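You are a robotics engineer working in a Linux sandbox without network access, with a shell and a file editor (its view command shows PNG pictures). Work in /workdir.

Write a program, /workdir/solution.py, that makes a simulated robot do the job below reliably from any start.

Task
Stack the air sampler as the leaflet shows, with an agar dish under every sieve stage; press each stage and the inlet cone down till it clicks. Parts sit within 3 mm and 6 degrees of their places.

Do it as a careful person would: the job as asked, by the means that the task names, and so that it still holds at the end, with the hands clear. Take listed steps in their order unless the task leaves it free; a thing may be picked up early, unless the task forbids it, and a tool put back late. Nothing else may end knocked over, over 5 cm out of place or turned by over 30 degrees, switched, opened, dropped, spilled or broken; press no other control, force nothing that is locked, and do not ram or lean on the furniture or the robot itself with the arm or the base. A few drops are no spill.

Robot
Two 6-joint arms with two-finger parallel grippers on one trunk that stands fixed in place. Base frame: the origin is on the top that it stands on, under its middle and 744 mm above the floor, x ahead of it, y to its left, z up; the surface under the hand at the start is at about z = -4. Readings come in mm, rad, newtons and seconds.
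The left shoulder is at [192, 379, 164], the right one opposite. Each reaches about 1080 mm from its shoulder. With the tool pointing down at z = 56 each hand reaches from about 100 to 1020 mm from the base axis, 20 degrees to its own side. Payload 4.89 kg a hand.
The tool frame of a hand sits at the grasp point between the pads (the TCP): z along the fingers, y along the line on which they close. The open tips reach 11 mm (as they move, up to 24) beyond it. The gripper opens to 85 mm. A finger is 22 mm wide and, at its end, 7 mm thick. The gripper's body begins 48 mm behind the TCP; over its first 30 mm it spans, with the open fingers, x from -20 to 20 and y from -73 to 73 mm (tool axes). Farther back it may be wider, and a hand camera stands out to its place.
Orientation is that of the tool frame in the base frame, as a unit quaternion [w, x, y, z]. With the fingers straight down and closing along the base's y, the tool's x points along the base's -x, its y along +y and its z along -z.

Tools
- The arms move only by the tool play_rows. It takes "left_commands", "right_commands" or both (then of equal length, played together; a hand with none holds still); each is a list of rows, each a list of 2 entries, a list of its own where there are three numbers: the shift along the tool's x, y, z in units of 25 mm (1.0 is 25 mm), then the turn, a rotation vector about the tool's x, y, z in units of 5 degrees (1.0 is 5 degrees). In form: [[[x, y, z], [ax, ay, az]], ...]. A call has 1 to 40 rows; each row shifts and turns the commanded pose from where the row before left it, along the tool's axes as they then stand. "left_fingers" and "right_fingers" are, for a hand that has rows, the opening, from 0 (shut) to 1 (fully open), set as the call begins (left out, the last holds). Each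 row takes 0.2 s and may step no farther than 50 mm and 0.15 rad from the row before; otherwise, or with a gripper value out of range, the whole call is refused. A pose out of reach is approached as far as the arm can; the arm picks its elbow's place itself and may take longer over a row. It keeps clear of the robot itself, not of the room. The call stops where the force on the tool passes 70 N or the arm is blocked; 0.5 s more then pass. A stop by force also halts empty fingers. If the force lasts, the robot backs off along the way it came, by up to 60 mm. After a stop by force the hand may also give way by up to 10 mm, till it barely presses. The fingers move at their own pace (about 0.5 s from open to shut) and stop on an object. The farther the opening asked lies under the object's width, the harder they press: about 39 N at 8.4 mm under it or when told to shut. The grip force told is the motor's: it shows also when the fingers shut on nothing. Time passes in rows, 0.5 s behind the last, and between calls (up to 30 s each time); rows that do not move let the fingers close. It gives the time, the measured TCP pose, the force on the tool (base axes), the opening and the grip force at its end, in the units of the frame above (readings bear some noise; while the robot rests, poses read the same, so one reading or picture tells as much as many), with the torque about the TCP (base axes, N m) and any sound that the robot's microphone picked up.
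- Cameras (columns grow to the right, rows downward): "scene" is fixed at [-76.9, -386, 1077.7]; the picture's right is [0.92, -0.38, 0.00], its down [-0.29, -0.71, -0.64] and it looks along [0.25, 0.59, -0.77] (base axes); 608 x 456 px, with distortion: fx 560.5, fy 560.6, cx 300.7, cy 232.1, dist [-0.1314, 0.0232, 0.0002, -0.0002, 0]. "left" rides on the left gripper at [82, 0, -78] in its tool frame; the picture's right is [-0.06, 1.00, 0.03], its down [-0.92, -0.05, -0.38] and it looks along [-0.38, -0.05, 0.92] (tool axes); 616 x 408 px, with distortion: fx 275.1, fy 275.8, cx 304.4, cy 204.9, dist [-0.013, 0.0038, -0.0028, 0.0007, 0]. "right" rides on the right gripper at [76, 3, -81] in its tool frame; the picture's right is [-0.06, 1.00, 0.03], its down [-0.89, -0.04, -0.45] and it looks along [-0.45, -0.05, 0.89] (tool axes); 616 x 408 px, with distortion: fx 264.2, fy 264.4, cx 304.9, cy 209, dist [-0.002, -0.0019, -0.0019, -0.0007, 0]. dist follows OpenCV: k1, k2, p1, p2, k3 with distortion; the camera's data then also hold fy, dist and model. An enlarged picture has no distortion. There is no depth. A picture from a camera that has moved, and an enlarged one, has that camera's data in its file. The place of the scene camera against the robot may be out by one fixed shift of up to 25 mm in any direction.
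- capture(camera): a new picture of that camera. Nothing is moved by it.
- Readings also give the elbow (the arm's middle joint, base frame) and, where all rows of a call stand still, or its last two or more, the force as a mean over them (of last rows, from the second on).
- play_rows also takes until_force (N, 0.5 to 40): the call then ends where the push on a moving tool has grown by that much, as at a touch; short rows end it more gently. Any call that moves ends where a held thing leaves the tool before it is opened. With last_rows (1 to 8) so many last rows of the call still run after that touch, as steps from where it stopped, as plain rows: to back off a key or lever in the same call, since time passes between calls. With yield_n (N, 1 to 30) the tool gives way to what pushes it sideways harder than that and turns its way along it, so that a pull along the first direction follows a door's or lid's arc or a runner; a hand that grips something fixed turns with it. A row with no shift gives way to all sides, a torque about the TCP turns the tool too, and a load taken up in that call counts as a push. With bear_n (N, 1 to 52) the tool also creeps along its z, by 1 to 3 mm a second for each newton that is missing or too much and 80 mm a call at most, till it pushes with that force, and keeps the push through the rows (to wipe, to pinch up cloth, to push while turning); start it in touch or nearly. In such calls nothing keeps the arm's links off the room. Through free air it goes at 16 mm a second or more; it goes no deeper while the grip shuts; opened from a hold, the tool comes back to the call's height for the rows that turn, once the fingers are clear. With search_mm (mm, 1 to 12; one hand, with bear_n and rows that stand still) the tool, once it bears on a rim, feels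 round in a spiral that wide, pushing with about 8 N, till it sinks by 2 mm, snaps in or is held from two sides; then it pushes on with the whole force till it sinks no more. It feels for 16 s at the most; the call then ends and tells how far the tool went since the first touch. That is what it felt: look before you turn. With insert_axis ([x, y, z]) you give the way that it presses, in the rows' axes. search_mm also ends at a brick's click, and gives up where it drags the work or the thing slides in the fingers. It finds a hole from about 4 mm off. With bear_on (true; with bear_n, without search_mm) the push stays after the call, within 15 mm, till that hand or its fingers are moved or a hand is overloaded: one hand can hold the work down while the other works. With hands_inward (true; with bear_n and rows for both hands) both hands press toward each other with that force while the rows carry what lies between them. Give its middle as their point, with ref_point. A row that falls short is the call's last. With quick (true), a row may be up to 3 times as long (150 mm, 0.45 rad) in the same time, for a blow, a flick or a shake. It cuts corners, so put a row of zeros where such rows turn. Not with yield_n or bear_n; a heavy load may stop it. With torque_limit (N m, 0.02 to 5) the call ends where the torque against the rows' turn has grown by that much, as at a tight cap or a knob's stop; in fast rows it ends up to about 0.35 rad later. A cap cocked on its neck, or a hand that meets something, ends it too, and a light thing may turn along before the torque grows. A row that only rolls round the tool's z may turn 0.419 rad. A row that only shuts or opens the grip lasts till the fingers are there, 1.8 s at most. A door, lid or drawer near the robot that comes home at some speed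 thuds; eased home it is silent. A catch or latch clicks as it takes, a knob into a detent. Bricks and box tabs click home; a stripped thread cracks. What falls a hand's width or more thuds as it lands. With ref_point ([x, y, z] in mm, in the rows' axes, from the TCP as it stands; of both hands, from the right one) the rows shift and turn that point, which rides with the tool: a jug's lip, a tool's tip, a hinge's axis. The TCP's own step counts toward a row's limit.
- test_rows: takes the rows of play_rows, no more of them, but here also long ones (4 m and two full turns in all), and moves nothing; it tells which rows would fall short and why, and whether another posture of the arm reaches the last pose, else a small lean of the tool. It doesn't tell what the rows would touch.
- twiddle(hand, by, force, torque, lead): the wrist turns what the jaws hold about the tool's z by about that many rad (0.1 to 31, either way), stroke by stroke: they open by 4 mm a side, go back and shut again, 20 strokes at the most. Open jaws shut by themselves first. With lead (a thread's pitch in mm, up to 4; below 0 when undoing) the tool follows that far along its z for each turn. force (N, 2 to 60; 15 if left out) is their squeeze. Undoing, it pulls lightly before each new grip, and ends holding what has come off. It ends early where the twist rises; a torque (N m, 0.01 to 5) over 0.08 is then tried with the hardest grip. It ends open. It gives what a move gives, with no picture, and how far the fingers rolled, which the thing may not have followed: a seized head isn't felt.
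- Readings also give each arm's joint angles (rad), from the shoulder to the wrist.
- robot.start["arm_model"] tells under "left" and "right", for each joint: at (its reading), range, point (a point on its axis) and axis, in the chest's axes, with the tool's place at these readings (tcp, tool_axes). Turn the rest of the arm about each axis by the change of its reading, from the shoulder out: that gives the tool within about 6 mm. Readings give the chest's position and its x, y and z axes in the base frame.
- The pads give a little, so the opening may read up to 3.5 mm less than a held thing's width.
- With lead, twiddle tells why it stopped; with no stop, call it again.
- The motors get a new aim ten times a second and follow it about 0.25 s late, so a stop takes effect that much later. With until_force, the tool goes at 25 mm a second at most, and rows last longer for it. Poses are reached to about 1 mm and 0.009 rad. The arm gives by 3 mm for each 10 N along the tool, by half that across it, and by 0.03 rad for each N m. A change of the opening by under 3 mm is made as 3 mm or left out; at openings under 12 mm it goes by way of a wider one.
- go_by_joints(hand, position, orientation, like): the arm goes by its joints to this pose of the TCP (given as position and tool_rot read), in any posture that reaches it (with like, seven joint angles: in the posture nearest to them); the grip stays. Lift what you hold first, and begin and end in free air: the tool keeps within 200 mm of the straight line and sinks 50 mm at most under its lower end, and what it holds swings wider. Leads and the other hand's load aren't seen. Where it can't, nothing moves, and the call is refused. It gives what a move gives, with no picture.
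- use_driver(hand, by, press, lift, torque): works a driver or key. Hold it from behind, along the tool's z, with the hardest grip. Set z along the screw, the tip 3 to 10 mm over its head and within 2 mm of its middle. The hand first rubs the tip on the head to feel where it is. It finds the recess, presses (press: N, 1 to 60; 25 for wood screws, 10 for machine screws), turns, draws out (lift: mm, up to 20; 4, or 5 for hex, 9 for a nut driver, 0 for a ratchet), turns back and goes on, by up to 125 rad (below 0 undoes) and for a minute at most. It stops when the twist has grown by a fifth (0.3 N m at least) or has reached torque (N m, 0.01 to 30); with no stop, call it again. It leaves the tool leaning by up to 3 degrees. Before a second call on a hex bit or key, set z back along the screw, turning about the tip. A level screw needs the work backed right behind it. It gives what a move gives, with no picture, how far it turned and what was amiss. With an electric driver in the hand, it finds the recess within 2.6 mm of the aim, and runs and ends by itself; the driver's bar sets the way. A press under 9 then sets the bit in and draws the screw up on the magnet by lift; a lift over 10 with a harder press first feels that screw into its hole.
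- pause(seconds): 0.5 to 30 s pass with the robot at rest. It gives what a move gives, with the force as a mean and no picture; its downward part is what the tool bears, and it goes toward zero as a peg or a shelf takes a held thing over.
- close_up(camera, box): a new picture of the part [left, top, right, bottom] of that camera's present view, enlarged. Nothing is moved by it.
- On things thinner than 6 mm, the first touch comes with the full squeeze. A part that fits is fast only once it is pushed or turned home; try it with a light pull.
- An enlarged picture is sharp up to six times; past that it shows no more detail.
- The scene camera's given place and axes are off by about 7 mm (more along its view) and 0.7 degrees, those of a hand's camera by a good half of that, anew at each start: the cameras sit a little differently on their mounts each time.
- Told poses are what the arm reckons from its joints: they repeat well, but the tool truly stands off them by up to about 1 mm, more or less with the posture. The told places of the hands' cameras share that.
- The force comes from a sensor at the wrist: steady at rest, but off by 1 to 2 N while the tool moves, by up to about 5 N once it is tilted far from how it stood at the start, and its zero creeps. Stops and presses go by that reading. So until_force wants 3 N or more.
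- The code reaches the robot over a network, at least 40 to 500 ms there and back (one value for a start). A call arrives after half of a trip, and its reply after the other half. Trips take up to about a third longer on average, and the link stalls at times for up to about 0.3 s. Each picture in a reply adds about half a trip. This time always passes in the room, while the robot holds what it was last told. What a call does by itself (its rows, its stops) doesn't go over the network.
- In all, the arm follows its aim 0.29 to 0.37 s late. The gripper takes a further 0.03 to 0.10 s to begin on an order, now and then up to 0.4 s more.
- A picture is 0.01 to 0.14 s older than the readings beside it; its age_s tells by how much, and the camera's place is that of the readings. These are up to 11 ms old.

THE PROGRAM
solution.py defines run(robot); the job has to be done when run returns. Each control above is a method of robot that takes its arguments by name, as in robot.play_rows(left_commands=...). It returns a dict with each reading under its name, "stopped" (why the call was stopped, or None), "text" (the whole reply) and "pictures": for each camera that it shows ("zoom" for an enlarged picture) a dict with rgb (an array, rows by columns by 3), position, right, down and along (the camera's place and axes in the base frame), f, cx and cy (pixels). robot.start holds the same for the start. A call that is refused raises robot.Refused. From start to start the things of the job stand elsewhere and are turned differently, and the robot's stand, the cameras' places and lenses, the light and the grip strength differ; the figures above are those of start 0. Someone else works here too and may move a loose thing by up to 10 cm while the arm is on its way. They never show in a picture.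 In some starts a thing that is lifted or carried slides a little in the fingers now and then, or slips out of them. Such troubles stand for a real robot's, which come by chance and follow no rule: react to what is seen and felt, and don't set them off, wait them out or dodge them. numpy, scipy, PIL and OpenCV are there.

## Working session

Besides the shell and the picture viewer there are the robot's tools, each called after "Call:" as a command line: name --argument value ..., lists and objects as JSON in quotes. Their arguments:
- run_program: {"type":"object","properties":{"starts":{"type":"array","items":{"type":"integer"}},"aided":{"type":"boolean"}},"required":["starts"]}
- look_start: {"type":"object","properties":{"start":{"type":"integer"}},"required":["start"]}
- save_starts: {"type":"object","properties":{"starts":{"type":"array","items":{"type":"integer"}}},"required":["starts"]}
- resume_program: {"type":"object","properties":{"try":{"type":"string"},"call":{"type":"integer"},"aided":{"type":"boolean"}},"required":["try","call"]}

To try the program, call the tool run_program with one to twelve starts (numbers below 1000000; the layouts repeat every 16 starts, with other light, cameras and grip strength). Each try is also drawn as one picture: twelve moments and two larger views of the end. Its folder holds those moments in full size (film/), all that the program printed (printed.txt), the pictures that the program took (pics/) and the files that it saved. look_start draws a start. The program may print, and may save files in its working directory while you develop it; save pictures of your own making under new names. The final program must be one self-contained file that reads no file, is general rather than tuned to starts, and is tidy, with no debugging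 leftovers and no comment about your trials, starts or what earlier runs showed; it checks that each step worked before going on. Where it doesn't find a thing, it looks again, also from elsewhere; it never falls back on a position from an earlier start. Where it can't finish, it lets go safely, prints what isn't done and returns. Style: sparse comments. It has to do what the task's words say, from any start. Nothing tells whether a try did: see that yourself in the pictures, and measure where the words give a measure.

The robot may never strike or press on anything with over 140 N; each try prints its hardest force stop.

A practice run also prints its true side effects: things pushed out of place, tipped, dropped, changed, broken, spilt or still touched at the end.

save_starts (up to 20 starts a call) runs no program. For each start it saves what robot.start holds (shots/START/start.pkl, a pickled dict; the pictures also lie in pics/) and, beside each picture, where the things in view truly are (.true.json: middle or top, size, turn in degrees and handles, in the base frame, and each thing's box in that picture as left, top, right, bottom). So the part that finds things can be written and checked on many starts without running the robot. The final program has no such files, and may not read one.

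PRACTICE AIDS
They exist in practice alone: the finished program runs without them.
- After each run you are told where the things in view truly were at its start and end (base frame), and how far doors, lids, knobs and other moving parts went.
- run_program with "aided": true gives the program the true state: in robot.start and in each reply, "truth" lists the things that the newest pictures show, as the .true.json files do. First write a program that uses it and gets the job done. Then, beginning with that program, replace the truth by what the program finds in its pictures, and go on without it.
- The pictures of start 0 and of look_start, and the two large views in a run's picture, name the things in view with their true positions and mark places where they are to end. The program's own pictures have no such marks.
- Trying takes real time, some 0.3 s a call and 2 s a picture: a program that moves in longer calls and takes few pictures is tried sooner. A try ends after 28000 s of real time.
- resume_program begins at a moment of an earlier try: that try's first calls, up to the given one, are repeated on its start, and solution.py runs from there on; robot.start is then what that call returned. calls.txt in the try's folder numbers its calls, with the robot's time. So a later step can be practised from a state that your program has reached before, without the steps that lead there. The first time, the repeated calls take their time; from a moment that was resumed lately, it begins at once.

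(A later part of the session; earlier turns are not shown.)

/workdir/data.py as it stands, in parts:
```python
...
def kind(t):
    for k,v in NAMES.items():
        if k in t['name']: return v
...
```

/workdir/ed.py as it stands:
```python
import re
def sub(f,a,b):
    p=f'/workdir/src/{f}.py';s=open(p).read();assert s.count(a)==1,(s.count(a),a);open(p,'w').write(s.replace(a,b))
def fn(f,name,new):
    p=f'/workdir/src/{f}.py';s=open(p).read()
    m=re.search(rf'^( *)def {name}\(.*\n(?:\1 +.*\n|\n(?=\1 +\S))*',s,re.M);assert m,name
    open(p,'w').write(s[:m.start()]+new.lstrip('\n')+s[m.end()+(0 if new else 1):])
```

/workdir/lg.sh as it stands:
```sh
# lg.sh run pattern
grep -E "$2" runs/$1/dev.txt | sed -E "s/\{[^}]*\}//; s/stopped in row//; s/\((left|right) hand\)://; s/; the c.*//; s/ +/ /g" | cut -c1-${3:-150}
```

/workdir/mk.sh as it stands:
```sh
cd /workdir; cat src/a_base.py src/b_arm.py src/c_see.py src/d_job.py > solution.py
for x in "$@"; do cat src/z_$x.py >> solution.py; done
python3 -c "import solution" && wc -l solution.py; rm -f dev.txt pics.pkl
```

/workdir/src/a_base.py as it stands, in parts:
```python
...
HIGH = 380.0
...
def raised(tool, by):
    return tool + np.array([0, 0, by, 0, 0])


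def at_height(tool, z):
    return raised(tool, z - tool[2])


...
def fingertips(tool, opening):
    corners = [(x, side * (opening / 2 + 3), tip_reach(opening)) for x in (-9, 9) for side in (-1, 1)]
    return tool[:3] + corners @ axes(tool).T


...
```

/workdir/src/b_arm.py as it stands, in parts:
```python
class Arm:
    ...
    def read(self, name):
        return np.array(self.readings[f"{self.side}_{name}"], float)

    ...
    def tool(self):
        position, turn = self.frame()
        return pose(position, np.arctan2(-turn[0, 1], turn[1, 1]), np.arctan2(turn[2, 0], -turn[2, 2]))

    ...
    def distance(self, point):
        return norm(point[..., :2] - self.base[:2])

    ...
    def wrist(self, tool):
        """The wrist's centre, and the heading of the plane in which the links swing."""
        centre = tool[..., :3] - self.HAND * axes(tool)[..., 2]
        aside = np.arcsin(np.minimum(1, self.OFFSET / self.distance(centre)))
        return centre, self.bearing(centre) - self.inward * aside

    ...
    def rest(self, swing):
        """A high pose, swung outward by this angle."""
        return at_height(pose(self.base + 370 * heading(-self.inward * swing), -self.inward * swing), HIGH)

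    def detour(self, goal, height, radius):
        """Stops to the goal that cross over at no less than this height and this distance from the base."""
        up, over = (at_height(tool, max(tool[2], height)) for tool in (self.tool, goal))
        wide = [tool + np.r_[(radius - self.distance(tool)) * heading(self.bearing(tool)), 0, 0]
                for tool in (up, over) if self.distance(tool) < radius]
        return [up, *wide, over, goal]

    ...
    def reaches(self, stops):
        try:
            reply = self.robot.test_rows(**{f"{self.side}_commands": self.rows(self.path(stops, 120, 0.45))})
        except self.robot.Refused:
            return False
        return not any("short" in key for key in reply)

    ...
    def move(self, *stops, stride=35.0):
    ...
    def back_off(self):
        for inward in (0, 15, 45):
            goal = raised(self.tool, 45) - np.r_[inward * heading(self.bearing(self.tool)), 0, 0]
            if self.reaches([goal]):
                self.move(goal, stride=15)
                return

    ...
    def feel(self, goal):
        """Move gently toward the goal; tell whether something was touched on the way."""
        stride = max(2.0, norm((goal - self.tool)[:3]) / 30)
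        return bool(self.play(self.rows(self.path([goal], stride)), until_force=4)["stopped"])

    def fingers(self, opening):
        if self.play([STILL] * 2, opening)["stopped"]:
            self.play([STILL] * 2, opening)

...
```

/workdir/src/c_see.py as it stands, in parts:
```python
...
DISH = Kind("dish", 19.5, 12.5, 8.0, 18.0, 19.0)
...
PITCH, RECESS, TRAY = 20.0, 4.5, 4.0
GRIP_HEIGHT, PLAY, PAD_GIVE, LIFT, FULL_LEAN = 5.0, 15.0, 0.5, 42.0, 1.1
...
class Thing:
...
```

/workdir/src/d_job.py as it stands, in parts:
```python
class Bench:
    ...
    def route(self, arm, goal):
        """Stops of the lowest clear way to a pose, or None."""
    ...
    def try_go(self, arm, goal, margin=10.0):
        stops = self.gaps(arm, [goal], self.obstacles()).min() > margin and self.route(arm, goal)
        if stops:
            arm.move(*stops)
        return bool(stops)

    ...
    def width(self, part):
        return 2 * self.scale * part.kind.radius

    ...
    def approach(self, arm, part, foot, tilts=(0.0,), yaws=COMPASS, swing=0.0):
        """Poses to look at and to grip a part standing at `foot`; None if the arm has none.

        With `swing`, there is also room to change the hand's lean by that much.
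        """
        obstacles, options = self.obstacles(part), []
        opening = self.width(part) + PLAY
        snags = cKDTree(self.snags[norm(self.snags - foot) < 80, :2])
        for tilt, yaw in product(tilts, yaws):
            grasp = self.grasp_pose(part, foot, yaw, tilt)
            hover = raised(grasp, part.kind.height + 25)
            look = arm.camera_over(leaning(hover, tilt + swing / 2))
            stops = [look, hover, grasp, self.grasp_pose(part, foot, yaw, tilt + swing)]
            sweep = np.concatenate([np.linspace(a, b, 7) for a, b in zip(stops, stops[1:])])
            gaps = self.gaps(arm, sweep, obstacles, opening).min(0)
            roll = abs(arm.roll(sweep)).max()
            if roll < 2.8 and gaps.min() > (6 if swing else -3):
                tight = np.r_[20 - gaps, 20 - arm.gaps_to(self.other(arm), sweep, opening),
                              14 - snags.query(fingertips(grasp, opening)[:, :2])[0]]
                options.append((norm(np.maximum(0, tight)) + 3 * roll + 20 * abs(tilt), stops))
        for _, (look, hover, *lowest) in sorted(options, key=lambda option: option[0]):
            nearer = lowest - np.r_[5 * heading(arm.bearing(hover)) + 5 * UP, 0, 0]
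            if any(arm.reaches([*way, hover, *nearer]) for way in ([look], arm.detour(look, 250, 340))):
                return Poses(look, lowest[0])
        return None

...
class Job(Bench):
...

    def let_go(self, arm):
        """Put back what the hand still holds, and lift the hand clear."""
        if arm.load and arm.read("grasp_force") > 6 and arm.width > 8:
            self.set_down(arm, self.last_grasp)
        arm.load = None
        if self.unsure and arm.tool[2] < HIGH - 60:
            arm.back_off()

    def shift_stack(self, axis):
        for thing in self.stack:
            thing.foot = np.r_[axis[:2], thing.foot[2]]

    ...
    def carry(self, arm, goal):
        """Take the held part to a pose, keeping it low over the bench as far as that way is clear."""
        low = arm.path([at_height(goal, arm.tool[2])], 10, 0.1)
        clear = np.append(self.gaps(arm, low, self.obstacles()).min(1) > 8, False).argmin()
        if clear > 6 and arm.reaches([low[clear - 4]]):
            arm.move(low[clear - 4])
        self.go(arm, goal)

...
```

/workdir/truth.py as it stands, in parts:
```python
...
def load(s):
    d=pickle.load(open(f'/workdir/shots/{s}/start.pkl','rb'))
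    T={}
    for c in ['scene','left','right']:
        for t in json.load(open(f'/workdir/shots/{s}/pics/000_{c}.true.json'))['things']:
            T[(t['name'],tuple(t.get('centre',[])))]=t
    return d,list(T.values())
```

View /workdir/v/a.png

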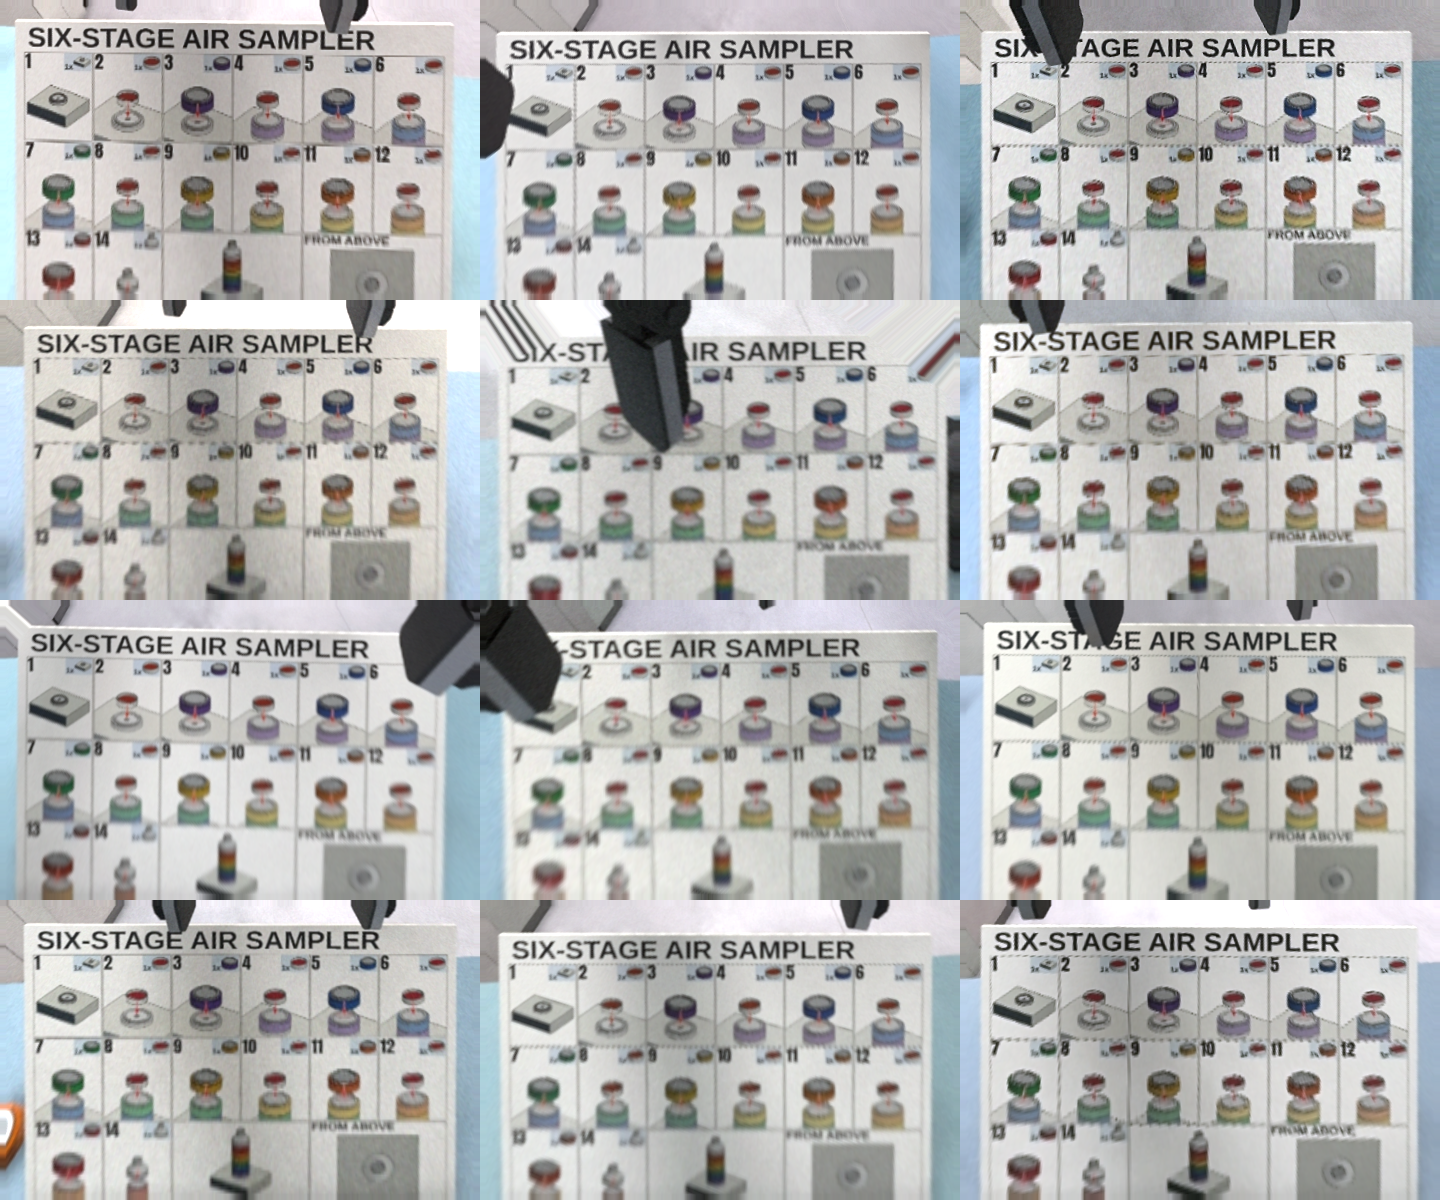

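Call:
run_program --starts '[320,321,322,323,324,325,326,329,330,332,334,335]'

```text
start 320: the program ran to its end; ended at 718 s after 565 calls; force stops 0; side effects: none; picture: runs/029_start320/film.png
truly, at the start (base frame, mm): small agar dish middle [231.0, 171.0, 6.0], turned -31.0 degrees; small agar dish middle [234.0, 66.0, 6.0], turned -69.0 degrees; small agar dish middle [305.0, 161.0, 6.0], turned 96.0 degrees; small agar dish middle [285.0, 86.0, 6.0], turned -93.0 degrees; small agar dish middle [361.0, 152.0, 6.0], turned -155.0 degrees; small agar dish middle [352.0, 82.0, 6.0], turned -168.0 degrees; purple sieve stage middle [189.0, 688.0, 12.0], turned 115.0 degrees; blue sieve stage middle [391.0, 681.0, 12.0], turned -75.0 degrees; green sieve stage middle [294.0, 787.0, 12.0], turned 34.0 degrees; yellow sieve stage middle [299.0, 654.0, 12.0], turned 142.0 degrees; orange sieve stage middle [502.0, 780.0, 7.0], turned -148.0 degrees; red sieve stage middle [195.0, 756.0, 12.0], turned -115.0 degrees; inlet cone middle [439.0, 110.0, 26.0], turned -164.0 degrees; blue plug middle [536.0, -56.0, 3.0], turned -177.0 degrees; yellow plug middle [566.0, -55.0, 3.0], turned -177.0 degrees; red plug middle [599.0, -53.0, 3.0], turned -177.0 degrees
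truly, at the end (base frame, mm): small agar dish middle [326.0, 450.0, 153.0], turned 29.0 degrees; small agar dish middle [326.0, 450.0, 96.0], turned 164.0 degrees; small agar dish middle [326.0, 450.0, 115.0], turned -19.0 degrees; small agar dish middle [326.0, 451.0, 134.0], turned -93.0 degrees; purple sieve stage middle [326.0, 450.0, 63.0], turned 86.0 degrees; blue sieve stage middle [326.0, 450.0, 82.0], turned -91.0 degrees; green sieve stage middle [326.0, 450.0, 102.0], turned -11.0 degrees; yellow sieve stage middle [326.0, 450.0, 121.0], turned 85.0 degrees; orange sieve stage middle [326.0, 450.0, 140.0], turned -179.0 degrees; red sieve stage middle [326.0, 450.0, 159.0], turned -174.0 degrees; inlet cone middle [326.0, 450.0, 193.0], turned -118.0 degrees; air sampler pump middle [326.0, 450.0, 26.0], turned -112.0 degrees; sampler leaflet middle [588.0, 483.0, 123.0], turned -86.0 degrees
Trouble: the dish is not where it was.
The sampler is stacked.

start 321: the program ran to its end; ended at 776 s after 681 calls; force stops 0; side effects: none; picture: runs/029_start321/film.png
truly, at the start (base frame, mm): small agar dish middle [237.0, 140.0, 10.0], turned 151.0 degrees; small agar dish middle [238.0, 41.0, 10.0], turned -85.0 degrees; small agar dish middle [297.0, 162.0, 10.0], turned -134.0 degrees; small agar dish middle [308.0, 30.0, 10.0], turned -59.0 degrees; small agar dish middle [364.0, 165.0, 10.0], turned -112.0 degrees; small agar dish middle [360.0, 48.0, 10.0], turned -149.0 degrees; purple sieve stage middle [451.0, 681.0, 16.0], turned 176.0 degrees; blue sieve stage middle [289.0, 786.0, 16.0], turned 89.0 degrees; green sieve stage middle [359.0, 665.0, 16.0], turned 174.0 degrees; yellow sieve stage middle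 [372.0, 777.0, 16.0], turned 95.0 degrees; orange sieve stage middle [445.0, 779.0, 16.0], turned 9.0 degrees; red sieve stage middle [231.0, 665.0, 16.0], turned -16.0 degrees; inlet cone middle [430.0, 113.0, 32.0], turned -115.0 degrees; agar tray middle [331.0, 102.0, 7.0], turned -85.0 degrees; air sampler pump middle [383.0, 417.0, 31.0], turned -84.0 degrees; blue plug middle [545.0, -108.0, 7.0], turned 178.0 degrees
truly, at the end (base frame, mm): small agar dish middle [383.0, 418.0, 145.0], turned -149.0 degrees; small agar dish middle [383.0, 417.0, 84.0], turned -24.0 degrees; small agar dish middle [382.0, 418.0, 125.0], turned -119.0 degrees; small agar dish middle [383.0, 417.0, 105.0], turned -29.0 degrees; small agar dish middle [383.0, 417.0, 165.0], turned -89.0 degrees; purple sieve stage middle [383.0, 417.0, 70.0], turned 133.0 degrees; blue sieve stage middle [383.0, 417.0, 90.0], turned 89.0 degrees; green sieve stage middle [383.0, 417.0, 111.0], turned 144.0 degrees; yellow sieve stage middle [383.0, 417.0, 131.0], turned 95.0 degrees; orange sieve stage middle [383.0, 417.0, 151.0], turned 10.0 degrees; red sieve stage middle [383.0, 417.0, 171.0], turned -137.0 degrees; inlet cone middle [383.0, 417.0, 207.0], turned -51.0 degrees; air sampler pump middle [383.0, 417.0, 31.0], turned -84.0 degrees; sampler leaflet middle [642.0, 367.0, 133.0], turned -89.0 degrees
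Trouble: stopped in row 4 (left hand): the held thing left the tool; the commanded pose is now the measured one.
Trouble: the stage is not gripped squarely.
Trouble: the stage is not home.
The sampler is stacked.

start 322: the program ran to its end; ended at 884 s after 642 calls; force stops 0; side effects: none; picture: runs/029_start322/film.png
truly, at the start (base frame, mm): small agar dish middle [212.0, 87.0, 8.0], turned -93.0 degrees; small agar dish middle [222.0, -12.0, 8.0], turned -11.0 degrees; small agar dish middle [294.0, 120.0, 8.0], turned -179.0 degrees; small agar dish middle [285.0, 29.0, 8.0], turned 57.0 degrees; small agar dish middle [383.0, 86.0, 8.0], turned 146.0 degrees; small agar dish middle [343.0, -11.0, 8.0], turned 82.0 degrees; purple sieve stage middle [308.0, 658.0, 14.0], turned -89.0 degrees; blue sieve stage middle [503.0, 627.0, 14.0], turned 122.0 degrees; green sieve stage middle [402.0, 641.0, 14.0], turned 147.0 degrees; yellow sieve stage middle [483.0, 545.0, 14.0], turned -164.0 degrees; orange sieve stage middle [376.0, 575.0, 14.0], turned 178.0 degrees; red sieve stage middle [252.0, 593.0, 14.0], turned -133.0 degrees; inlet cone middle [439.0, 62.0, 28.0], turned -100.0 degrees; agar tray middle [318.0, 51.0, 5.0], turned -89.0 degrees; sampler leaflet middle [619.0, 199.0, 121.0], turned -84.0 degrees; blue plug middle [521.0, -185.0, 6.0], turned 176.0 degrees
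truly, at the end (base frame, mm): small agar dish middle [397.0, 332.0, 151.0], turned 144.0 degrees; purple sieve stage middle [397.0, 332.0, 64.0], turned -149.0 degrees; blue sieve stage middle [397.0, 332.0, 82.0], turned 137.0 degrees; green sieve stage middle [397.0, 332.0, 101.0], turned 102.0 degrees; yellow sieve stage middle [397.0, 332.0, 119.0], turned -149.0 degrees; orange sieve stage middle [397.0, 332.0, 138.0], turned 148.0 degrees; red sieve stage middle [397.0, 332.0, 157.0], turned -133.0 degrees; inlet cone middle [397.0, 332.0, 189.0], turned -70.0 degrees; air sampler pump middle [397.0, 332.0, 27.0], turned -101.0 degrees; sampler leaflet middle [619.0, 199.0, 121.0], turned -84.0 degrees; fermenter controller middle [507.0, -570.0, 66.0], turned 94.0 degrees; blue plug middle [482.0, -783.0, 6.0], turned 176.0 degrees
The sampler is stacked.

start 323: the program ran to its end; ended at 802 s after 600 calls; force stops 0; side effects: none; picture: runs/029_start323/film.png
truly, at the start (base frame, mm): small agar dish middle [145.0, 177.0, 3.0], turned 102.0 degrees; small agar dish middle [154.0, 65.0, 3.0], turned -54.0 degrees; small agar dish middle [232.0, 173.0, 3.0], turned 144.0 degrees; small agar dish middle [244.0, 106.0, 3.0], turned 34.0 degrees; small agar dish middle [315.0, 197.0, 3.0], turned 22.0 degrees; small agar dish middle [335.0, 79.0, 3.0], turned 159.0 degrees; purple sieve stage middle [234.0, 716.0, 9.0], turned 110.0 degrees; blue sieve stage middle [233.0, 832.0, 9.0], turned -151.0 degrees; orange sieve stage middle [341.0, 714.0, 9.0], turned -77.0 degrees; red sieve stage middle [328.0, 875.0, 9.0], turned 2.0 degrees; inlet cone middle [388.0, 177.0, 25.0], turned -69.0 degrees; air sampler pump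 middle [308.0, 488.0, 25.0], turned -84.0 degrees; sampler leaflet middle [574.0, 531.0, 127.0], turned -84.0 degrees; agar tray middle [271.0, 149.0, 0.0], turned -83.0 degrees; blue plug middle [534.0, 2.0, 0.0], turned -173.0 degrees; yellow plug middle [566.0, 5.0, 0.0], turned -173.0 degrees
truly, at the end (base frame, mm): purple sieve stage middle [308.0, 488.0, 64.0], turned 80.0 degrees; blue sieve stage middle [308.0, 488.0, 84.0], turned 165.0 degrees; green sieve stage middle [308.0, 488.0, 104.0], turned -74.0 degrees; yellow sieve stage middle [308.0, 488.0, 125.0], turned -5.0 degrees; orange sieve stage middle [308.0, 488.0, 145.0], turned -107.0 degrees; red sieve stage middle [308.0, 488.0, 165.0], turned -28.0 degrees; inlet cone middle [308.0, 488.0, 201.0], turned -10.0 degrees; air sampler pump middle [308.0, 488.0, 25.0], turned -84.0 degrees; sampler leaflet middle [574.0, 531.0, 127.0], turned -84.0 degrees
Trouble: stopped in row 1 (left hand): the held thing left the tool; the commanded pose is now the measured one.
The sampler is stacked.

start 324: the program ran to its end; ended at 901 s after 655 calls; force stops 0; side effects: none; picture: runs/029_start324/film.png
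truly, at the start (base frame, mm): small agar dish middle [178.0, 210.0, 8.0], turned 43.0 degrees; small agar dish middle [182.0, 108.0, 8.0], turned -150.0 degrees; small agar dish middle [233.0, 213.0, 8.0], turned -134.0 degrees; small agar dish middle [248.0, 119.0, 8.0], turned 5.0 degrees; small agar dish middle [332.0, 214.0, 8.0], turned 102.0 degrees; small agar dish middle [335.0, 113.0, 8.0], turned -126.0 degrees; purple sieve stage middle [188.0, 675.0, 14.0], turned -23.0 degrees; blue sieve stage middle [326.0, 802.0, 14.0], turned -54.0 degrees; green sieve stage middle [212.0, 800.0, 14.0], turned 128.0 degrees; yellow sieve stage middle [322.0, 689.0, 14.0], turned -140.0 degrees; orange sieve stage middle [524.0, 749.0, 10.0], turned -100.0 degrees; red sieve stage middle [391.0, 673.0, 14.0], turned 7.0 degrees; inlet cone middle [396.0, 137.0, 28.0], turned -82.0 degrees; air sampler pump middle [334.0, 445.0, 28.0], turned -76.0 degrees; sampler leaflet middle [600.0, 322.0, 124.0], turned -88.0 degrees; blue plug middle [498.0, -72.0, 6.0], turned 179.0 degrees
truly, at the end (base frame, mm): small agar dish middle [334.0, 444.0, 155.0], turned 119.0 degrees; purple sieve stage middle [334.0, 445.0, 65.0], turned -89.0 degrees; blue sieve stage middle [334.0, 445.0, 84.0], turned -99.0 degrees; green sieve stage middle [334.0, 445.0, 103.0], turned 68.0 degrees; yellow sieve stage middle [334.0, 445.0, 122.0], turned -125.0 degrees; orange sieve stage middle [334.0, 445.0, 141.0], turned -100.0 degrees; red sieve stage middle [334.0, 445.0, 160.0], turned -23.0 degrees; inlet cone middle [334.0, 445.0, 194.0], turned -38.0 degrees; air sampler pump middle [334.0, 445.0, 28.0], turned -76.0 degrees; sampler leaflet middle [600.0, 322.0, 124.0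], turned -88.0 degrees; fermenter controller middle [455.0, -490.0, 67.0], turned 97.0 degrees; blue plug middle [484.0, -672.0, 6.0], turned 179.0 degrees
Trouble: the dish is not where it was.
The sampler is stacked.

start 325: the program ran to its end; ended at 665 s after 551 calls; force stops 0; side effects: none; picture: runs/029_start325/film.png
truly, at the start (base frame, mm): small agar dish middle [211.0, 143.0, 8.0], turned 161.0 degrees; small agar dish middle [249.0, 40.0, 8.0], turned -53.0 degrees; small agar dish middle [331.0, 147.0, 8.0], turned 98.0 degrees; small agar dish middle [332.0, 55.0, 8.0], turned -102.0 degrees; small agar dish middle [393.0, 140.0, 8.0], turned 23.0 degrees; small agar dish middle [414.0, 67.0, 8.0], turned -56.0 degrees; purple sieve stage middle [198.0, 775.0, 14.0], turned -123.0 degrees; blue sieve stage middle [289.0, 677.0, 14.0], turned 128.0 degrees; green sieve stage middle [219.0, 700.0, 14.0], turned 174.0 degrees; yellow sieve stage middle [281.0, 790.0, 14.0], turned 139.0 degrees; orange sieve stage middle [545.0, 717.0, 10.0], turned 131.0 degrees; red sieve stage middle [422.0, 702.0, 14.0], turned -50.0 degrees; inlet cone middle [472.0, 98.0, 30.0], turned 67.0 degrees; agar tray middle [348.0, 102.0, 5.0], turned -85.0 degrees; blue plug middle [564.0, -59.0, 5.0], turned -175.0 degrees; teal t-shirt middle [473.0, 1062.0, 47.0], its own corners (two of the hem, then the upper outer ends) [[319.0, 1004.0, 45.0], [312.0, 1095.0, 46.0], [410.0, 1157.0, 47.0], [426.0, 957.0, 46.0]], the middle of its top edge [290.0, 1047.0, 39.0], 28% lying open
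truly, at the end (base frame, mm): small agar dish middle [356.0, 443.0, 104.0], turned 23.0 degrees; small agar dish middle [355.0, 442.0, 165.0], turned 105.0 degrees; purple sieve stage middle [356.0, 442.0, 69.0], turned 132.0 degrees; blue sieve stage middle [356.0, 442.0, 89.0], turned 20.0 degrees; green sieve stage middle [356.0, 442.0, 110.0], turned 109.0 degrees; yellow sieve stage middle [356.0, 442.0, 130.0], turned 94.0 degrees; orange sieve stage middle [356.0, 442.0, 151.0], turned 100.0 degrees; red sieve stage middle [356.0, 442.0, 171.0], turned -35.0 degrees; inlet cone middle [356.0, 442.0, 207.0], turned 111.0 degrees; air sampler pump middle [356.0, 442.0, 29.0], turned -98.0 degrees; sampler leaflet middle [616.0, 434.0, 132.0], turned -88.0 degrees
The sampler is stacked.

start 326: the program ran to its end; ended at 994 s after 821 calls; force stops 0; side effects: none; picture: runs/029_start326/film.png
truly, at the start (base frame, mm): small agar dish middle [131.0, 187.0, 8.0], turned -28.0 degrees; small agar dish middle [129.0, 73.0, 8.0], turned -119.0 degrees; small agar dish middle [213.0, 188.0, 8.0], turned -167.0 degrees; small agar dish middle [235.0, 54.0, 8.0], turned -85.0 degrees; small agar dish middle [309.0, 186.0, 8.0], turned -104.0 degrees; small agar dish middle [299.0, 86.0, 8.0], turned -9.0 degrees; purple sieve stage middle [243.0, 770.0, 13.0], turned -40.0 degrees; blue sieve stage middle [321.0, 746.0, 13.0], turned 150.0 degrees; green sieve stage middle [253.0, 650.0, 13.0], turned -75.0 degrees; yellow sieve stage middle [364.0, 683.0, 13.0], turned -124.0 degrees; orange sieve stage middle [152.0, 747.0, 13.0], turned -37.0 degrees; red sieve stage middle [149.0, 623.0, 13.0], turned -13.0 degrees; inlet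 cone middle [352.0, 114.0, 27.0], turned 28.0 degrees; teal t-shirt middle [430.0, 1039.0, 47.0], its own corners (two of the hem, then the upper outer ends) [[276.0, 985.0, 45.0], [270.0, 1076.0, 46.0], [369.0, 1136.0, 47.0], [381.0, 935.0, 46.0]], the middle of its top edge [247.0, 1028.0, 38.0], 28% lying open; folded teal t-shirt middle [416.0, 1034.0, 27.0], turned 95.0 degrees; folded teal t-shirt middle [410.0, 1039.0, 7.0], turned 92.0 degrees
truly, at the end (base frame, mm): small agar dish middle [308.0, 407.0, 150.0], turned 16.0 degrees; purple sieve stage middle [307.0, 408.0, 62.0], turned -130.0 degrees; blue sieve stage middle [307.0, 408.0, 81.0], turned 90.0 degrees; green sieve stage middle [307.0, 408.0, 100.0], turned -78.0 degrees; yellow sieve stage middle [307.0, 408.0, 118.0], turned 176.0 degrees; orange sieve stage middle [307.0, 408.0, 137.0], turned -113.0 degrees; red sieve stage middle [307.0, 408.0, 155.0], turned -163.0 degrees; inlet cone middle [307.0, 408.0, 188.0], turned 88.0 degrees; air sampler pump middle [307.0, 408.0, 26.0], turned -67.0 degrees; sampler leaflet middle [572.0, 340.0, 120.0], turned -90.0 degrees
Trouble: not all stages are to be seen.
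Trouble: the stage is not where it was.
The sampler is stacked.

start 329: the program ran to its end; ended at 1409 s after 1683 calls; force stops 0; side effects: as dish5 is still touched; picture: runs/029_start329/film.png
truly, at the start (base frame, mm): small agar dish middle [201.0, -307.0, 1.0], turned -26.0 degrees; small agar dish middle [258.0, -291.0, 1.0], turned -80.0 degrees; small agar dish middle [279.0, -427.0, 1.0], turned 138.0 degrees; small agar dish middle [357.0, -292.0, 1.0], turned 65.0 degrees; small agar dish middle [359.0, -414.0, 1.0], turned -176.0 degrees; purple sieve stage middle [331.0, 297.0, 7.0], turned -112.0 degrees; blue sieve stage middle [315.0, 200.0, 7.0], turned 44.0 degrees; green sieve stage middle [397.0, 199.0, 7.0], turned 85.0 degrees; yellow sieve stage middle [203.0, 196.0, 7.0], turned -151.0 degrees; orange sieve stage middle [215.0, 326.0, 7.0], turned 53.0 degrees; red sieve stage middle [438.0, 280.0, 7.0], turned 126.0 degrees; inlet cone middle [420.0, -365.0, 22.0], turned 113.0 degrees; bench fermenter middle [511.0, -660.0, 72.0], turned 83.0 degrees; sampler leaflet middle [611.0, -17.0, 122.0], turned -91.0 degrees; blue plug middle [550.0, -515.0, -2.0], turned -177.0 degrees; yellow plug middle [581.0, -514.0, -2.0], turned -177.0 degrees
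truly, at the end (base frame, mm): small agar dish middle [355.0, -18.0, 134.0], turned 4.0 degrees; small agar dish middle [177.0, -425.0, 23.0], turned -31.0 degrees; purple sieve stage middle [354.0, -19.0, 61.0], turned -127.0 degrees; blue sieve stage middle [354.0, -19.0, 80.0], turned 44.0 degrees; green sieve stage middle [354.0, -19.0, 100.0], turned 85.0 degrees; yellow sieve stage middle [354.0, -19.0, 120.0], turned -106.0 degrees; orange sieve stage middle [354.0, -19.0, 140.0], turned -158.0 degrees; red sieve stage middle [438.0, 280.0, 7.0], turned 126.0 degrees; inlet cone middle [420.0, -365.0, 22.0], turned 113.0 degrees; agar tray middle [302.0, -353.0, -2.0], turned -83.0 degrees; bench fermenter middle [511.0, -660.0, 72.0], turned 83.0 degrees; yellow plug middle [581.0, -514.0, -2.0], turned -177.0 degrees; teal t-shirt middle [493.0, 608.0, 41.0], its own corners (two of the hem, then the upper outer ends) [[338.0, 555.0, 38.0], [333.0, 647.0, 40.0], [433.0, 705.0, 40.0], [443.0, 505.0, 40.0]], the middle of its top edge [309.0, 599.0, 32.0], 28% lying open; air sampler pump middle [354.0, -19.0, 22.0], turned -91.0 degrees; folded teal t-shirt middle [479.0, 603.0, 20.0], turned 94.0 degrees; red plug middle [616.0, -512.0, -2.0], turned -177.0 degrees
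Trouble: a pose is out of reach.
Trouble: there is no clear way.
Trouble: there is no clear way.
Trouble: there is no clear way.
Trouble: there is no clear way.
Trouble: there is no clear way.
Trouble: there is no clear way.
Trouble: there is no clear way.
Trouble: there is no clear way.
Trouble: there is no clear way.
Trouble: there is no clear way.
Trouble: there is no clear way.
Stopped, as a step keeps failing. Not stacked: dish, red, cone.
The right hand could not withdraw: there is no clear way.

start 330: the program ran to its end; ended at 695 s after 573 calls; force stops 0; side effects: none; picture: runs/029_start330/film.png
truly, at the start (base frame, mm): small agar dish middle [213.0, 96.0, 10.0], turned -110.0 degrees; small agar dish middle [194.0, 0.0, 10.0], turned 157.0 degrees; small agar dish middle [282.0, 118.0, 10.0], turned 2.0 degrees; small agar dish middle [295.0, -4.0, 10.0], turned -20.0 degrees; small agar dish middle [383.0, 114.0, 10.0], turned 61.0 degrees; small agar dish middle [352.0, -11.0, 10.0], turned -110.0 degrees; purple sieve stage middle [299.0, 674.0, 16.0], turned 137.0 degrees; blue sieve stage middle [401.0, 652.0, 16.0], turned -5.0 degrees; green sieve stage middle [645.0, 720.0, 12.0], turned -44.0 degrees; yellow sieve stage middle [310.0, 772.0, 16.0], turned 135.0 degrees; orange sieve stage middle [516.0, 704.0, 16.0], turned -72.0 degrees; red sieve stage middle [402.0, 747.0, 16.0], turned 36.0 degrees; inlet cone middle [409.0, 51.0, 31.0], turned 29.0 degrees; air sampler pump middle [373.0, 389.0, 30.0], turned -112.0 degrees; agar tray middle [313.0, 63.0, 7.0], turned -90.0 degrees; sieve tray middle [391.0, 705.0, 7.0], turned -100.0 degrees
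truly, at the end (base frame, mm): orange sieve stage middle [373.0, 390.0, 146.0], turned -37.0 degrees; red sieve stage middle [373.0, 390.0, 166.0], turned -9.0 degrees; inlet cone middle [373.0, 390.0, 200.0], turned 73.0 degrees; air sampler pump middle [373.0, 390.0, 30.0], turned -111.0 degrees; fermenter controller middle [383.0, -530.0, 66.0], turned 54.0 degrees; blue plug middle [426.0, -728.0, 7.0], turned 173.0 degrees; sampler leaflet middle [660.0, 413.0, 129.0], turned -99.0 degrees; yellow plug middle [457.0, -732.0, 7.0], turned 173.0 degrees; red plug middle [492.0, -736.0, 7.0], turned 173.0 degrees
Trouble: the dish is not where it was.
Trouble: stopped in row 7 (left hand): the held thing left the tool; the commanded pose is now the measured one.
The sampler is stacked.

start 332: the program ran to its end; ended at 955 s after 905 calls; force stops 0; side effects: none; picture: runs/029_start332/film.png
truly, at the start (base frame, mm): small agar dish middle [427.0, -216.0, 2.0], turned 118.0 degrees; small agar dish middle [346.0, -157.0, 2.0], turned -105.0 degrees; small agar dish middle [361.0, -252.0, 2.0], turned -170.0 degrees; small agar dish middle [292.0, -212.0, 2.0], turned -131.0 degrees; small agar dish middle [298.0, -328.0, 2.0], turned -101.0 degrees; small agar dish middle [245.0, -272.0, 2.0], turned 17.0 degrees; purple sieve stage middle [857.0, -624.0, 8.0], turned 130.0 degrees; blue sieve stage middle [695.0, -651.0, 8.0], turned -133.0 degrees; green sieve stage middle [787.0, -713.0, 8.0], turned 95.0 degrees; yellow sieve stage middle [651.0, -731.0, 8.0], turned 43.0 degrees; orange sieve stage middle [727.0, -799.0, 8.0], turned 73.0 degrees; red sieve stage middle [778.0, -566.0, 8.0], turned -149.0 degrees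; inlet cone middle [245.0, -348.0, 22.0], turned 113.0 degrees; sampler leaflet middle [286.0, -630.0, 115.0], turned 132.0 degrees; air sampler pump middle [511.0, -497.0, 22.0], turned 128.0 degrees; agar tray middle [312.0, -256.0, 0.0], turned 139.0 degrees
truly, at the end (base frame, mm): small agar dish middle [512.0, -497.0, 52.0], turned -165.0 degrees; purple sieve stage middle [511.0, -497.0, 58.0], turned 55.0 degrees; blue sieve stage middle [511.0, -497.0, 76.0], turned -132.0 degrees; green sieve stage middle [511.0, -497.0, 95.0], turned 155.0 degrees; yellow sieve stage middle [511.0, -497.0, 113.0], turned 58.0 degrees; orange sieve stage middle [511.0, -497.0, 132.0], turned 89.0 degrees; red sieve stage middle [511.0, -497.0, 150.0], turned 137.0 degrees; inlet cone middle [511.0, -497.0, 183.0], turned 71.0 degrees; air sampler pump middle [511.0, -497.0, 22.0], turned 128.0 degrees; sampler leaflet middle [286.0, -630.0, 115.0], turned 132.0 degrees
Trouble: the stage is not where it was.
The sampler is stacked.

start 334: the program ran to its end; ended at 978 s after 1172 calls; force stops 0; side effects: none; picture: runs/029_start334/film.png
truly, at the start (base frame, mm): small agar dish middle [203.0, -190.0, 6.0], turned -135.0 degrees; small agar dish middle [196.0, -285.0, 6.0], turned -26.0 degrees; small agar dish middle [268.0, -183.0, 6.0], turned -25.0 degrees; small agar dish middle [294.0, -274.0, 6.0], turned -48.0 degrees; small agar dish middle [383.0, -192.0, 6.0], turned -88.0 degrees; small agar dish middle [383.0, -307.0, 6.0], turned -51.0 degrees; purple sieve stage middle [240.0, 317.0, 11.0], turned 128.0 degrees; blue sieve stage middle [392.0, 321.0, 11.0], turned 137.0 degrees; green sieve stage middle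 [298.0, 410.0, 11.0], turned 146.0 degrees; yellow sieve stage middle [221.0, 384.0, 11.0], turned -141.0 degrees; orange sieve stage middle [313.0, 344.0, 11.0], turned -97.0 degrees; red sieve stage middle [407.0, 410.0, 11.0], turned 14.0 degrees; inlet cone middle [428.0, -240.0, 25.0], turned -157.0 degrees; sampler leaflet middle [622.0, 137.0, 120.0], turned -89.0 degrees; air sampler pump middle [377.0, 88.0, 25.0], turned -76.0 degrees; agar tray middle [318.0, -239.0, 2.0], turned -83.0 degrees
truly, at the end (base frame, mm): small agar dish middle [377.0, 88.0, 150.0], turned 4.0 degrees; small agar dish middle [378.0, 88.0, 112.0], turned -33.0 degrees; small agar dish middle [378.0, 88.0, 131.0], turned 9.0 degrees; purple sieve stage middle [377.0, 88.0, 62.0], turned -172.0 degrees; blue sieve stage middle [377.0, 88.0, 80.0], turned 167.0 degrees; green sieve stage middle [377.0, 88.0, 99.0], turned 116.0 degrees; yellow sieve stage middle [377.0, 88.0, 118.0], turned -95.0 degrees; orange sieve stage middle [377.0, 88.0, 137.0], turned -157.0 degrees; red sieve stage middle [377.0, 88.0, 156.0], turned -31.0 degrees; inlet cone middle [377.0, 88.0, 189.0], turned -156.0 degrees; air sampler pump middle [377.0, 88.0, 25.0], turned -76.0 degrees; sampler leaflet middle [622.0, 137.0, 120.0], turned -89.0 degrees
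The sampler is stacked.

start 335: the program ran to its end; ended at 840 s after 1138 calls; force stops 0; side effects: none; picture: runs/029_start335/film.png
truly, at the start (base frame, mm): small agar dish middle [204.0, -421.0, 8.0], turned 171.0 degrees; small agar dish middle [199.0, -517.0, 8.0], turned 37.0 degrees; small agar dish middle [269.0, -403.0, 8.0], turned 81.0 degrees; small agar dish middle [320.0, -508.0, 8.0], turned -27.0 degrees; small agar dish middle [380.0, -392.0, 8.0], turned -5.0 degrees; small agar dish middle [404.0, -495.0, 8.0], turned 14.0 degrees; purple sieve stage middle [219.0, 271.0, 14.0], turned 84.0 degrees; blue sieve stage middle [193.0, 178.0, 14.0], turned -48.0 degrees; green sieve stage middle [321.0, 217.0, 14.0], turned -166.0 degrees; yellow sieve stage middle [420.0, 175.0, 14.0], turned -110.0 degrees; orange sieve stage middle [315.0, 134.0, 14.0], turned -157.0 degrees; red sieve stage middle [439.0, 109.0, 14.0], turned 58.0 degrees; inlet cone middle [442.0, -437.0, 29.0], turned 8.0 degrees; sampler leaflet middle [625.0, -87.0, 129.0], turned -83.0 degrees; air sampler pump middle [352.0, -129.0, 29.0], turned -92.0 degrees; sieve tray middle [320.0, 193.0, 4.0], turned -104.0 degrees
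truly, at the end (base frame, mm): small agar dish middle [353.0, -128.0, 160.0], turned -129.0 degrees; small agar dish middle [353.0, -129.0, 81.0], turned 10.0 degrees; small agar dish middle [353.0, -128.0, 61.0], turned 133.0 degrees; purple sieve stage middle [352.0, -129.0, 67.0], turned 101.0 degrees; blue sieve stage middle [352.0, -129.0, 87.0], turned -18.0 degrees; green sieve stage middle [352.0, -129.0, 107.0], turned 165.0 degrees; yellow sieve stage middle [352.0, -129.0, 126.0], turned -155.0 degrees; orange sieve stage middle [352.0, -129.0, 146.0], turned 176.0 degrees; red sieve stage middle [352.0, -129.0, 166.0], turned 89.0 degrees; inlet cone middle [352.0, -129.0, 201.0], turned 53.0 degrees; air sampler pump middle [352.0, -129.0, 29.0], turned -92.0 degrees; sampler leaflet middle [625.0, -87.0, 129.0], turned -83.0 degrees
The sampler is stacked.
```

```bash
cd /workdir && cp solution.py solution_v29.py && sh mk.sh dev
```

```text
1330 solution.py
```

Call:
run_program --starts '[329]'

```text
start 329: the program ran to its end; ended at 1295 s after 1189 calls; force stops 0; side effects: none; picture: runs/030_start329/film.png
truly, at the start (base frame, mm): small agar dish middle [201.0, -307.0, 1.0], turned -26.0 degrees; small agar dish middle [258.0, -291.0, 1.0], turned -80.0 degrees; small agar dish middle [279.0, -427.0, 1.0], turned 138.0 degrees; small agar dish middle [357.0, -292.0, 1.0], turned 65.0 degrees; small agar dish middle [359.0, -414.0, 1.0], turned -176.0 degrees; purple sieve stage middle [331.0, 297.0, 7.0], turned -112.0 degrees; blue sieve stage middle [315.0, 200.0, 7.0], turned 44.0 degrees; green sieve stage middle [397.0, 199.0, 7.0], turned 85.0 degrees; yellow sieve stage middle [203.0, 196.0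, 7.0], turned -151.0 degrees; orange sieve stage middle [215.0, 326.0, 7.0], turned 53.0 degrees; red sieve stage middle [438.0, 280.0, 7.0], turned 126.0 degrees; inlet cone middle [420.0, -365.0, 22.0], turned 113.0 degrees; bench fermenter middle [511.0, -660.0, 72.0], turned 83.0 degrees; sampler leaflet middle [611.0, -17.0, 122.0], turned -91.0 degrees; blue plug middle [550.0, -515.0, -2.0], turned -177.0 degrees; yellow plug middle [581.0, -514.0, -2.0], turned -177.0 degrees
truly, at the end (base frame, mm): small agar dish middle [355.0, -19.0, 134.0], turned 5.0 degrees; small agar dish middle [354.0, -18.0, 154.0], turned -21.0 degrees; purple sieve stage middle [354.0, -19.0, 61.0], turned -127.0 degrees; blue sieve stage middle [354.0, -19.0, 80.0], turned 44.0 degrees; green sieve stage middle [354.0, -19.0, 100.0], turned 84.0 degrees; yellow sieve stage middle [354.0, -19.0, 120.0], turned -106.0 degrees; orange sieve stage middle [354.0, -19.0, 140.0], turned -158.0 degrees; red sieve stage middle [354.0, -19.0, 160.0], turned 171.0 degrees; inlet cone middle [354.0, -19.0, 195.0], turned 158.0 degrees; air sampler pump middle [354.0, -19.0, 22.0], turned -91.0 degrees; sampler leaflet middle [611.0, -17.0, 122.0], turned -91.0 degrees; teal t-shirt middle [493.0, 608.0, 41.0], its own corners (two of the hem, then the upper outer ends) [[338.0, 555.0, 38.0], [333.0, 647.0, 40.0], [433.0, 705.0, 40.0], [443.0, 505.0, 40.0]], the middle of its top edge [309.0, 599.0, 32.0], 28% lying open; folded teal t-shirt middle [479.0, 603.0, 20.0], turned 94.0 degrees
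```

```bash
cd /workdir && f=runs/030_start329/dev.txt; grep -m1 -B12 -A8 "PRINT Trouble" $f | sed -E "s/\{'until[^}]*\}//; s/stopped in row//; s/\((left|right) hand\)://; s/; the c.*//; s/ +/ /g" | cut -c1-260
```

```text
(no output)
```

```bash
cd /workdir && f=runs/030_start329/dev.txt; n=$(grep -n -m1 -E "^MEAS dish \[ ?17[0-9]" $f | cut -d: -f1); sed -n "$((n-2)),$((n+22))p" $f | sed -E "s/\{'until[^}]*\}//; s/stopped in row//; s/\((left|right) hand\)://; s/; the c.*//; s/F \[[^]]*\]//; s/ +/ /g" | cut -c1-120 | grep -v TRACE; grep NOREACH $f | sed -E 's/.*\] //; s/[0-9.]+/N/g' | cut -c1-220 | sort | uniq -c | sort -rn | head -3; awk '{print $4}' runs/029_start329/calls.txt | uniq -c | awk '{s+=$1; print s":"$2}' | tail -12 | paste -sd' '
```

```text
 1093 r move<go<take_aim 15 [ 211.2 -423.3 63.9 -0. 0.54] w 53.5 0.1 
MEAS dish [ 178.25 -425.72 -1.9 ] 
 NOREACH r <genexpr><approach<take_aim<relocate 4 [ 175.12 -432.06 20.6 4.97 0.55] right hand would fall short: row 2, 3
 NOREACH r <genexpr><approach<take_aim<relocate 8 [ 175.12 -432.06 20.6 4.97 0.55] right hand would fall short: row 14, 
APPR right dish [ 185.35 -425.72 25.6 0. 0.55]
 1098 r move<go<take_aim 1 [ 186.7 -425.8 63.7 -0. 0.55] w 53.5 0.0 
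 1099 r move<take_aim<relocate 2 [ 184.7 -425.5 38.7 -0. 0.55] w 53.5 0.0 
 1103 r feel<straddle 15 [ 184.7 -426.3 18.2 -0. 0.55] w 53.5 0.1 13 touch
 1104 r move<straddle 1 [ 185.2 -424.9 23.3 -0. 0.55] w 53.5 0.2 
FLOOR dish -3.79 -2.3
 1106 r fingers<grip<pick 2 [ 185.2 -424.9 23.2 -0. 0.55] w 38.5 21.2 
 1108 r feel<grip<pick 5 [ 185.2 -425.5 31.6 -0. 0.55] w 38.5 21.2 
 1110 r move<pick 3 [ 185. -424.2 64.9 -0. 0.55] w 38.5 21.6 
HOLD [-8.31 -0. 26.6 ]
 1113 r move<carry<set_down 9 [ 266.8 -216.3 64.9 0.48 0.55] w 38.5 21.1 
 1115 r move<go<carry 1 [ 260.3 -187.7 64.2 0.52 0.55] w 38.5 20.9 
 1120 r feel<set_down<relocate 24 [ 260.6 -187.8 27.8 0.53 0.54] w 38.5 21.1 21 touch
 1122 r fingers<set_down<relocate 2 [ 260.5 -187.9 27.8 0.53 0.54] w 53.5 0.0 
 1124 r move<set_down<relocate 3 [ 260.8 -187.8 65.1 0.53 0.54] w 53.5 0.0 
APPR right dish [ 254.35 -191.15 21.68 0. 0. ]
 1126 r fingers<take_aim 2 [ 260.7 -187.8 64.9 0.53 0.54] w 53.5 0.0 
 1128 r move<go<take_aim 6 [ 327.3 -186.8 60. -0. 0.12] w 53.5 0.1 
MEAS dish [ 255.7 -191.1 -5.9] 
    341 rad about the base axes)
     17 rad about the base a
     11 right hand would fall short: row N, N, N, N, N, N, N (row N: the arm would meet the robot's body; short by N mm and N rad; no clear posture reaches the last pose from here)
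1055:test_rows 1056:play_rows 1057:test_rows 1058:play_rows 1059:close_up 1061:test_rows 1063:play_rows 1064:close_up 1069:play_rows 1631:test_rows 1632:play_rows 1683:test_rows
```

```bash
cd /workdir && cat > p34.py <<'E'
from ed import *
sub('b_arm','for inward in (0, 15, 45):','for inward in (0, 15, -15, 45, -45):')
sub('d_job','''                              14 - snags.query(fingertips(grasp, opening)[:, :2])[0]]''','''                              14 - snags.query(fingertips(grasp, opening)[:, :2])[0],
                              0.4 * (230 - arm.distance(arm.wrist(grasp)[0]))]''')
sub('d_job','''            if any(arm.reaches([*way, hover, *nearer]) for way in ([look], arm.detour(look, 250, 340))):''','''            probes = [hover, *nearer, raised(nearer[0], LIFT + 15)]
            if any(arm.reaches(way + probes) for way in ([look], arm.detour(look, 250, 340))):''')
fn('d_job','let_go','''
    def let_go(self, arm):
        """Put back what the hand still holds, or else put it down on the spot, and lift the hand clear."""
        if arm.load and arm.read("grasp_force") > 6 and arm.width > 8:
            if self.route(arm, raised(self.last_grasp, LIFT)):
                self.carry(arm, raised(self.last_grasp, LIFT))
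            self.release(arm, at_height(arm.tool, self.last_grasp[2] - TRAY))
        arm.load = None
        if self.unsure and arm.tool[2] < HIGH - 60:
            arm.back_off()
''')
fn('d_job','set_down','''
    def release(self, arm, grasp):
        arm.feel(raised(grasp, -4))
        arm.fingers(self.width(arm.load) + PLAY)
        arm.load = None

    def set_down(self, arm, grasp):
        height = arm.load.kind.height
        self.carry(arm, raised(grasp, LIFT))
        self.release(arm, grasp)
        arm.move(raised(arm.tool, height + 25), stride=15)
''')
E
python3 p34.py; cat > src/z_stuck.py <<'E'

def run(robot):
    robot.start.setdefault('arm_model',{s:{'point':[[60,y,0]]} for s,y in(('left',420),('right',-420))})
    j=Job(robot);a=j.arms[1];log('AT',a.tool,a.distance(a.wrist(a.tool)[0]))
    a.load=Thing(DISH,np.array([177,-425,-2.]));j.last_grasp=raised(a.tool,-22);j.unsure=True
    j.let_go(a);log('REST',j.try_go(a,a.rest(0.0)))
E
sh mk.sh dev stuck
```

```text
1343 solution.py
```

Call:
resume_program --try "029_start329" --call 1069

```text
start 329: the program ran to its end; ended at 1154 s after 59 calls; force stops 0; side effects: none; picture: runs/031_start329/film.png
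truly, at the start (base frame, mm): small agar dish middle [201.0, -307.0, 1.0], turned -26.0 degrees; small agar dish middle [258.0, -291.0, 1.0], turned -80.0 degrees; small agar dish middle [279.0, -427.0, 1.0], turned 138.0 degrees; small agar dish middle [357.0, -292.0, 1.0], turned 65.0 degrees; small agar dish middle [359.0, -414.0, 1.0], turned -176.0 degrees; purple sieve stage middle [331.0, 297.0, 7.0], turned -112.0 degrees; blue sieve stage middle [315.0, 200.0, 7.0], turned 44.0 degrees; green sieve stage middle [397.0, 199.0, 7.0], turned 85.0 degrees; yellow sieve stage middle [203.0, 196.0, 7.0], turned -151.0 degrees; orange sieve stage middle [215.0, 326.0, 7.0], turned 53.0 degrees; red sieve stage middle [438.0, 280.0, 7.0], turned 126.0 degrees; inlet cone middle [420.0, -365.0, 22.0], turned 113.0 degrees; bench fermenter middle [511.0, -660.0, 72.0], turned 83.0 degrees; sampler leaflet middle [611.0, -17.0, 122.0], turned -91.0 degrees; blue plug middle [550.0, -515.0, -2.0], turned -177.0 degrees; yellow plug middle [581.0, -514.0, -2.0], turned -177.0 degrees
truly, at the end (base frame, mm): small agar dish middle [177.0, -425.0, 1.0], turned -32.0 degrees; purple sieve stage middle [354.0, -19.0, 61.0], turned -127.0 degrees; blue sieve stage middle [354.0, -19.0, 80.0], turned 44.0 degrees; green sieve stage middle [354.0, -19.0, 100.0], turned 85.0 degrees; yellow sieve stage middle [354.0, -19.0, 120.0], turned -106.0 degrees; orange sieve stage middle [354.0, -19.0, 140.0], turned -158.0 degrees; red sieve stage middle [438.0, 280.0, 7.0], turned 126.0 degrees; inlet cone middle [420.0, -365.0, 22.0], turned 113.0 degrees; blue plug middle [550.0, -515.0, -2.0], turned -177.0 degrees; agar tray middle [302.0, -353.0, -2.0], turned -83.0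 degrees; bench fermenter middle [511.0, -660.0, 72.0], turned 83.0 degrees; yellow plug middle [581.0, -514.0, -2.0], turned -177.0 degrees; teal t-shirt middle [493.0, 608.0, 41.0], its own corners (two of the hem, then the upper outer ends) [[338.0, 555.0, 38.0], [333.0, 647.0, 40.0], [433.0, 705.0, 40.0], [443.0, 505.0, 40.0]], the middle of its top edge [309.0, 599.0, 32.0], 28% lying open; red plug middle [616.0, -512.0, -2.0], turned -177.0 degrees; folded teal t-shirt middle [479.0, 603.0, 20.0], turned 94.0 degrees; white plug middle [649.0, -511.0, -2.0], turned -177.0 degrees
```

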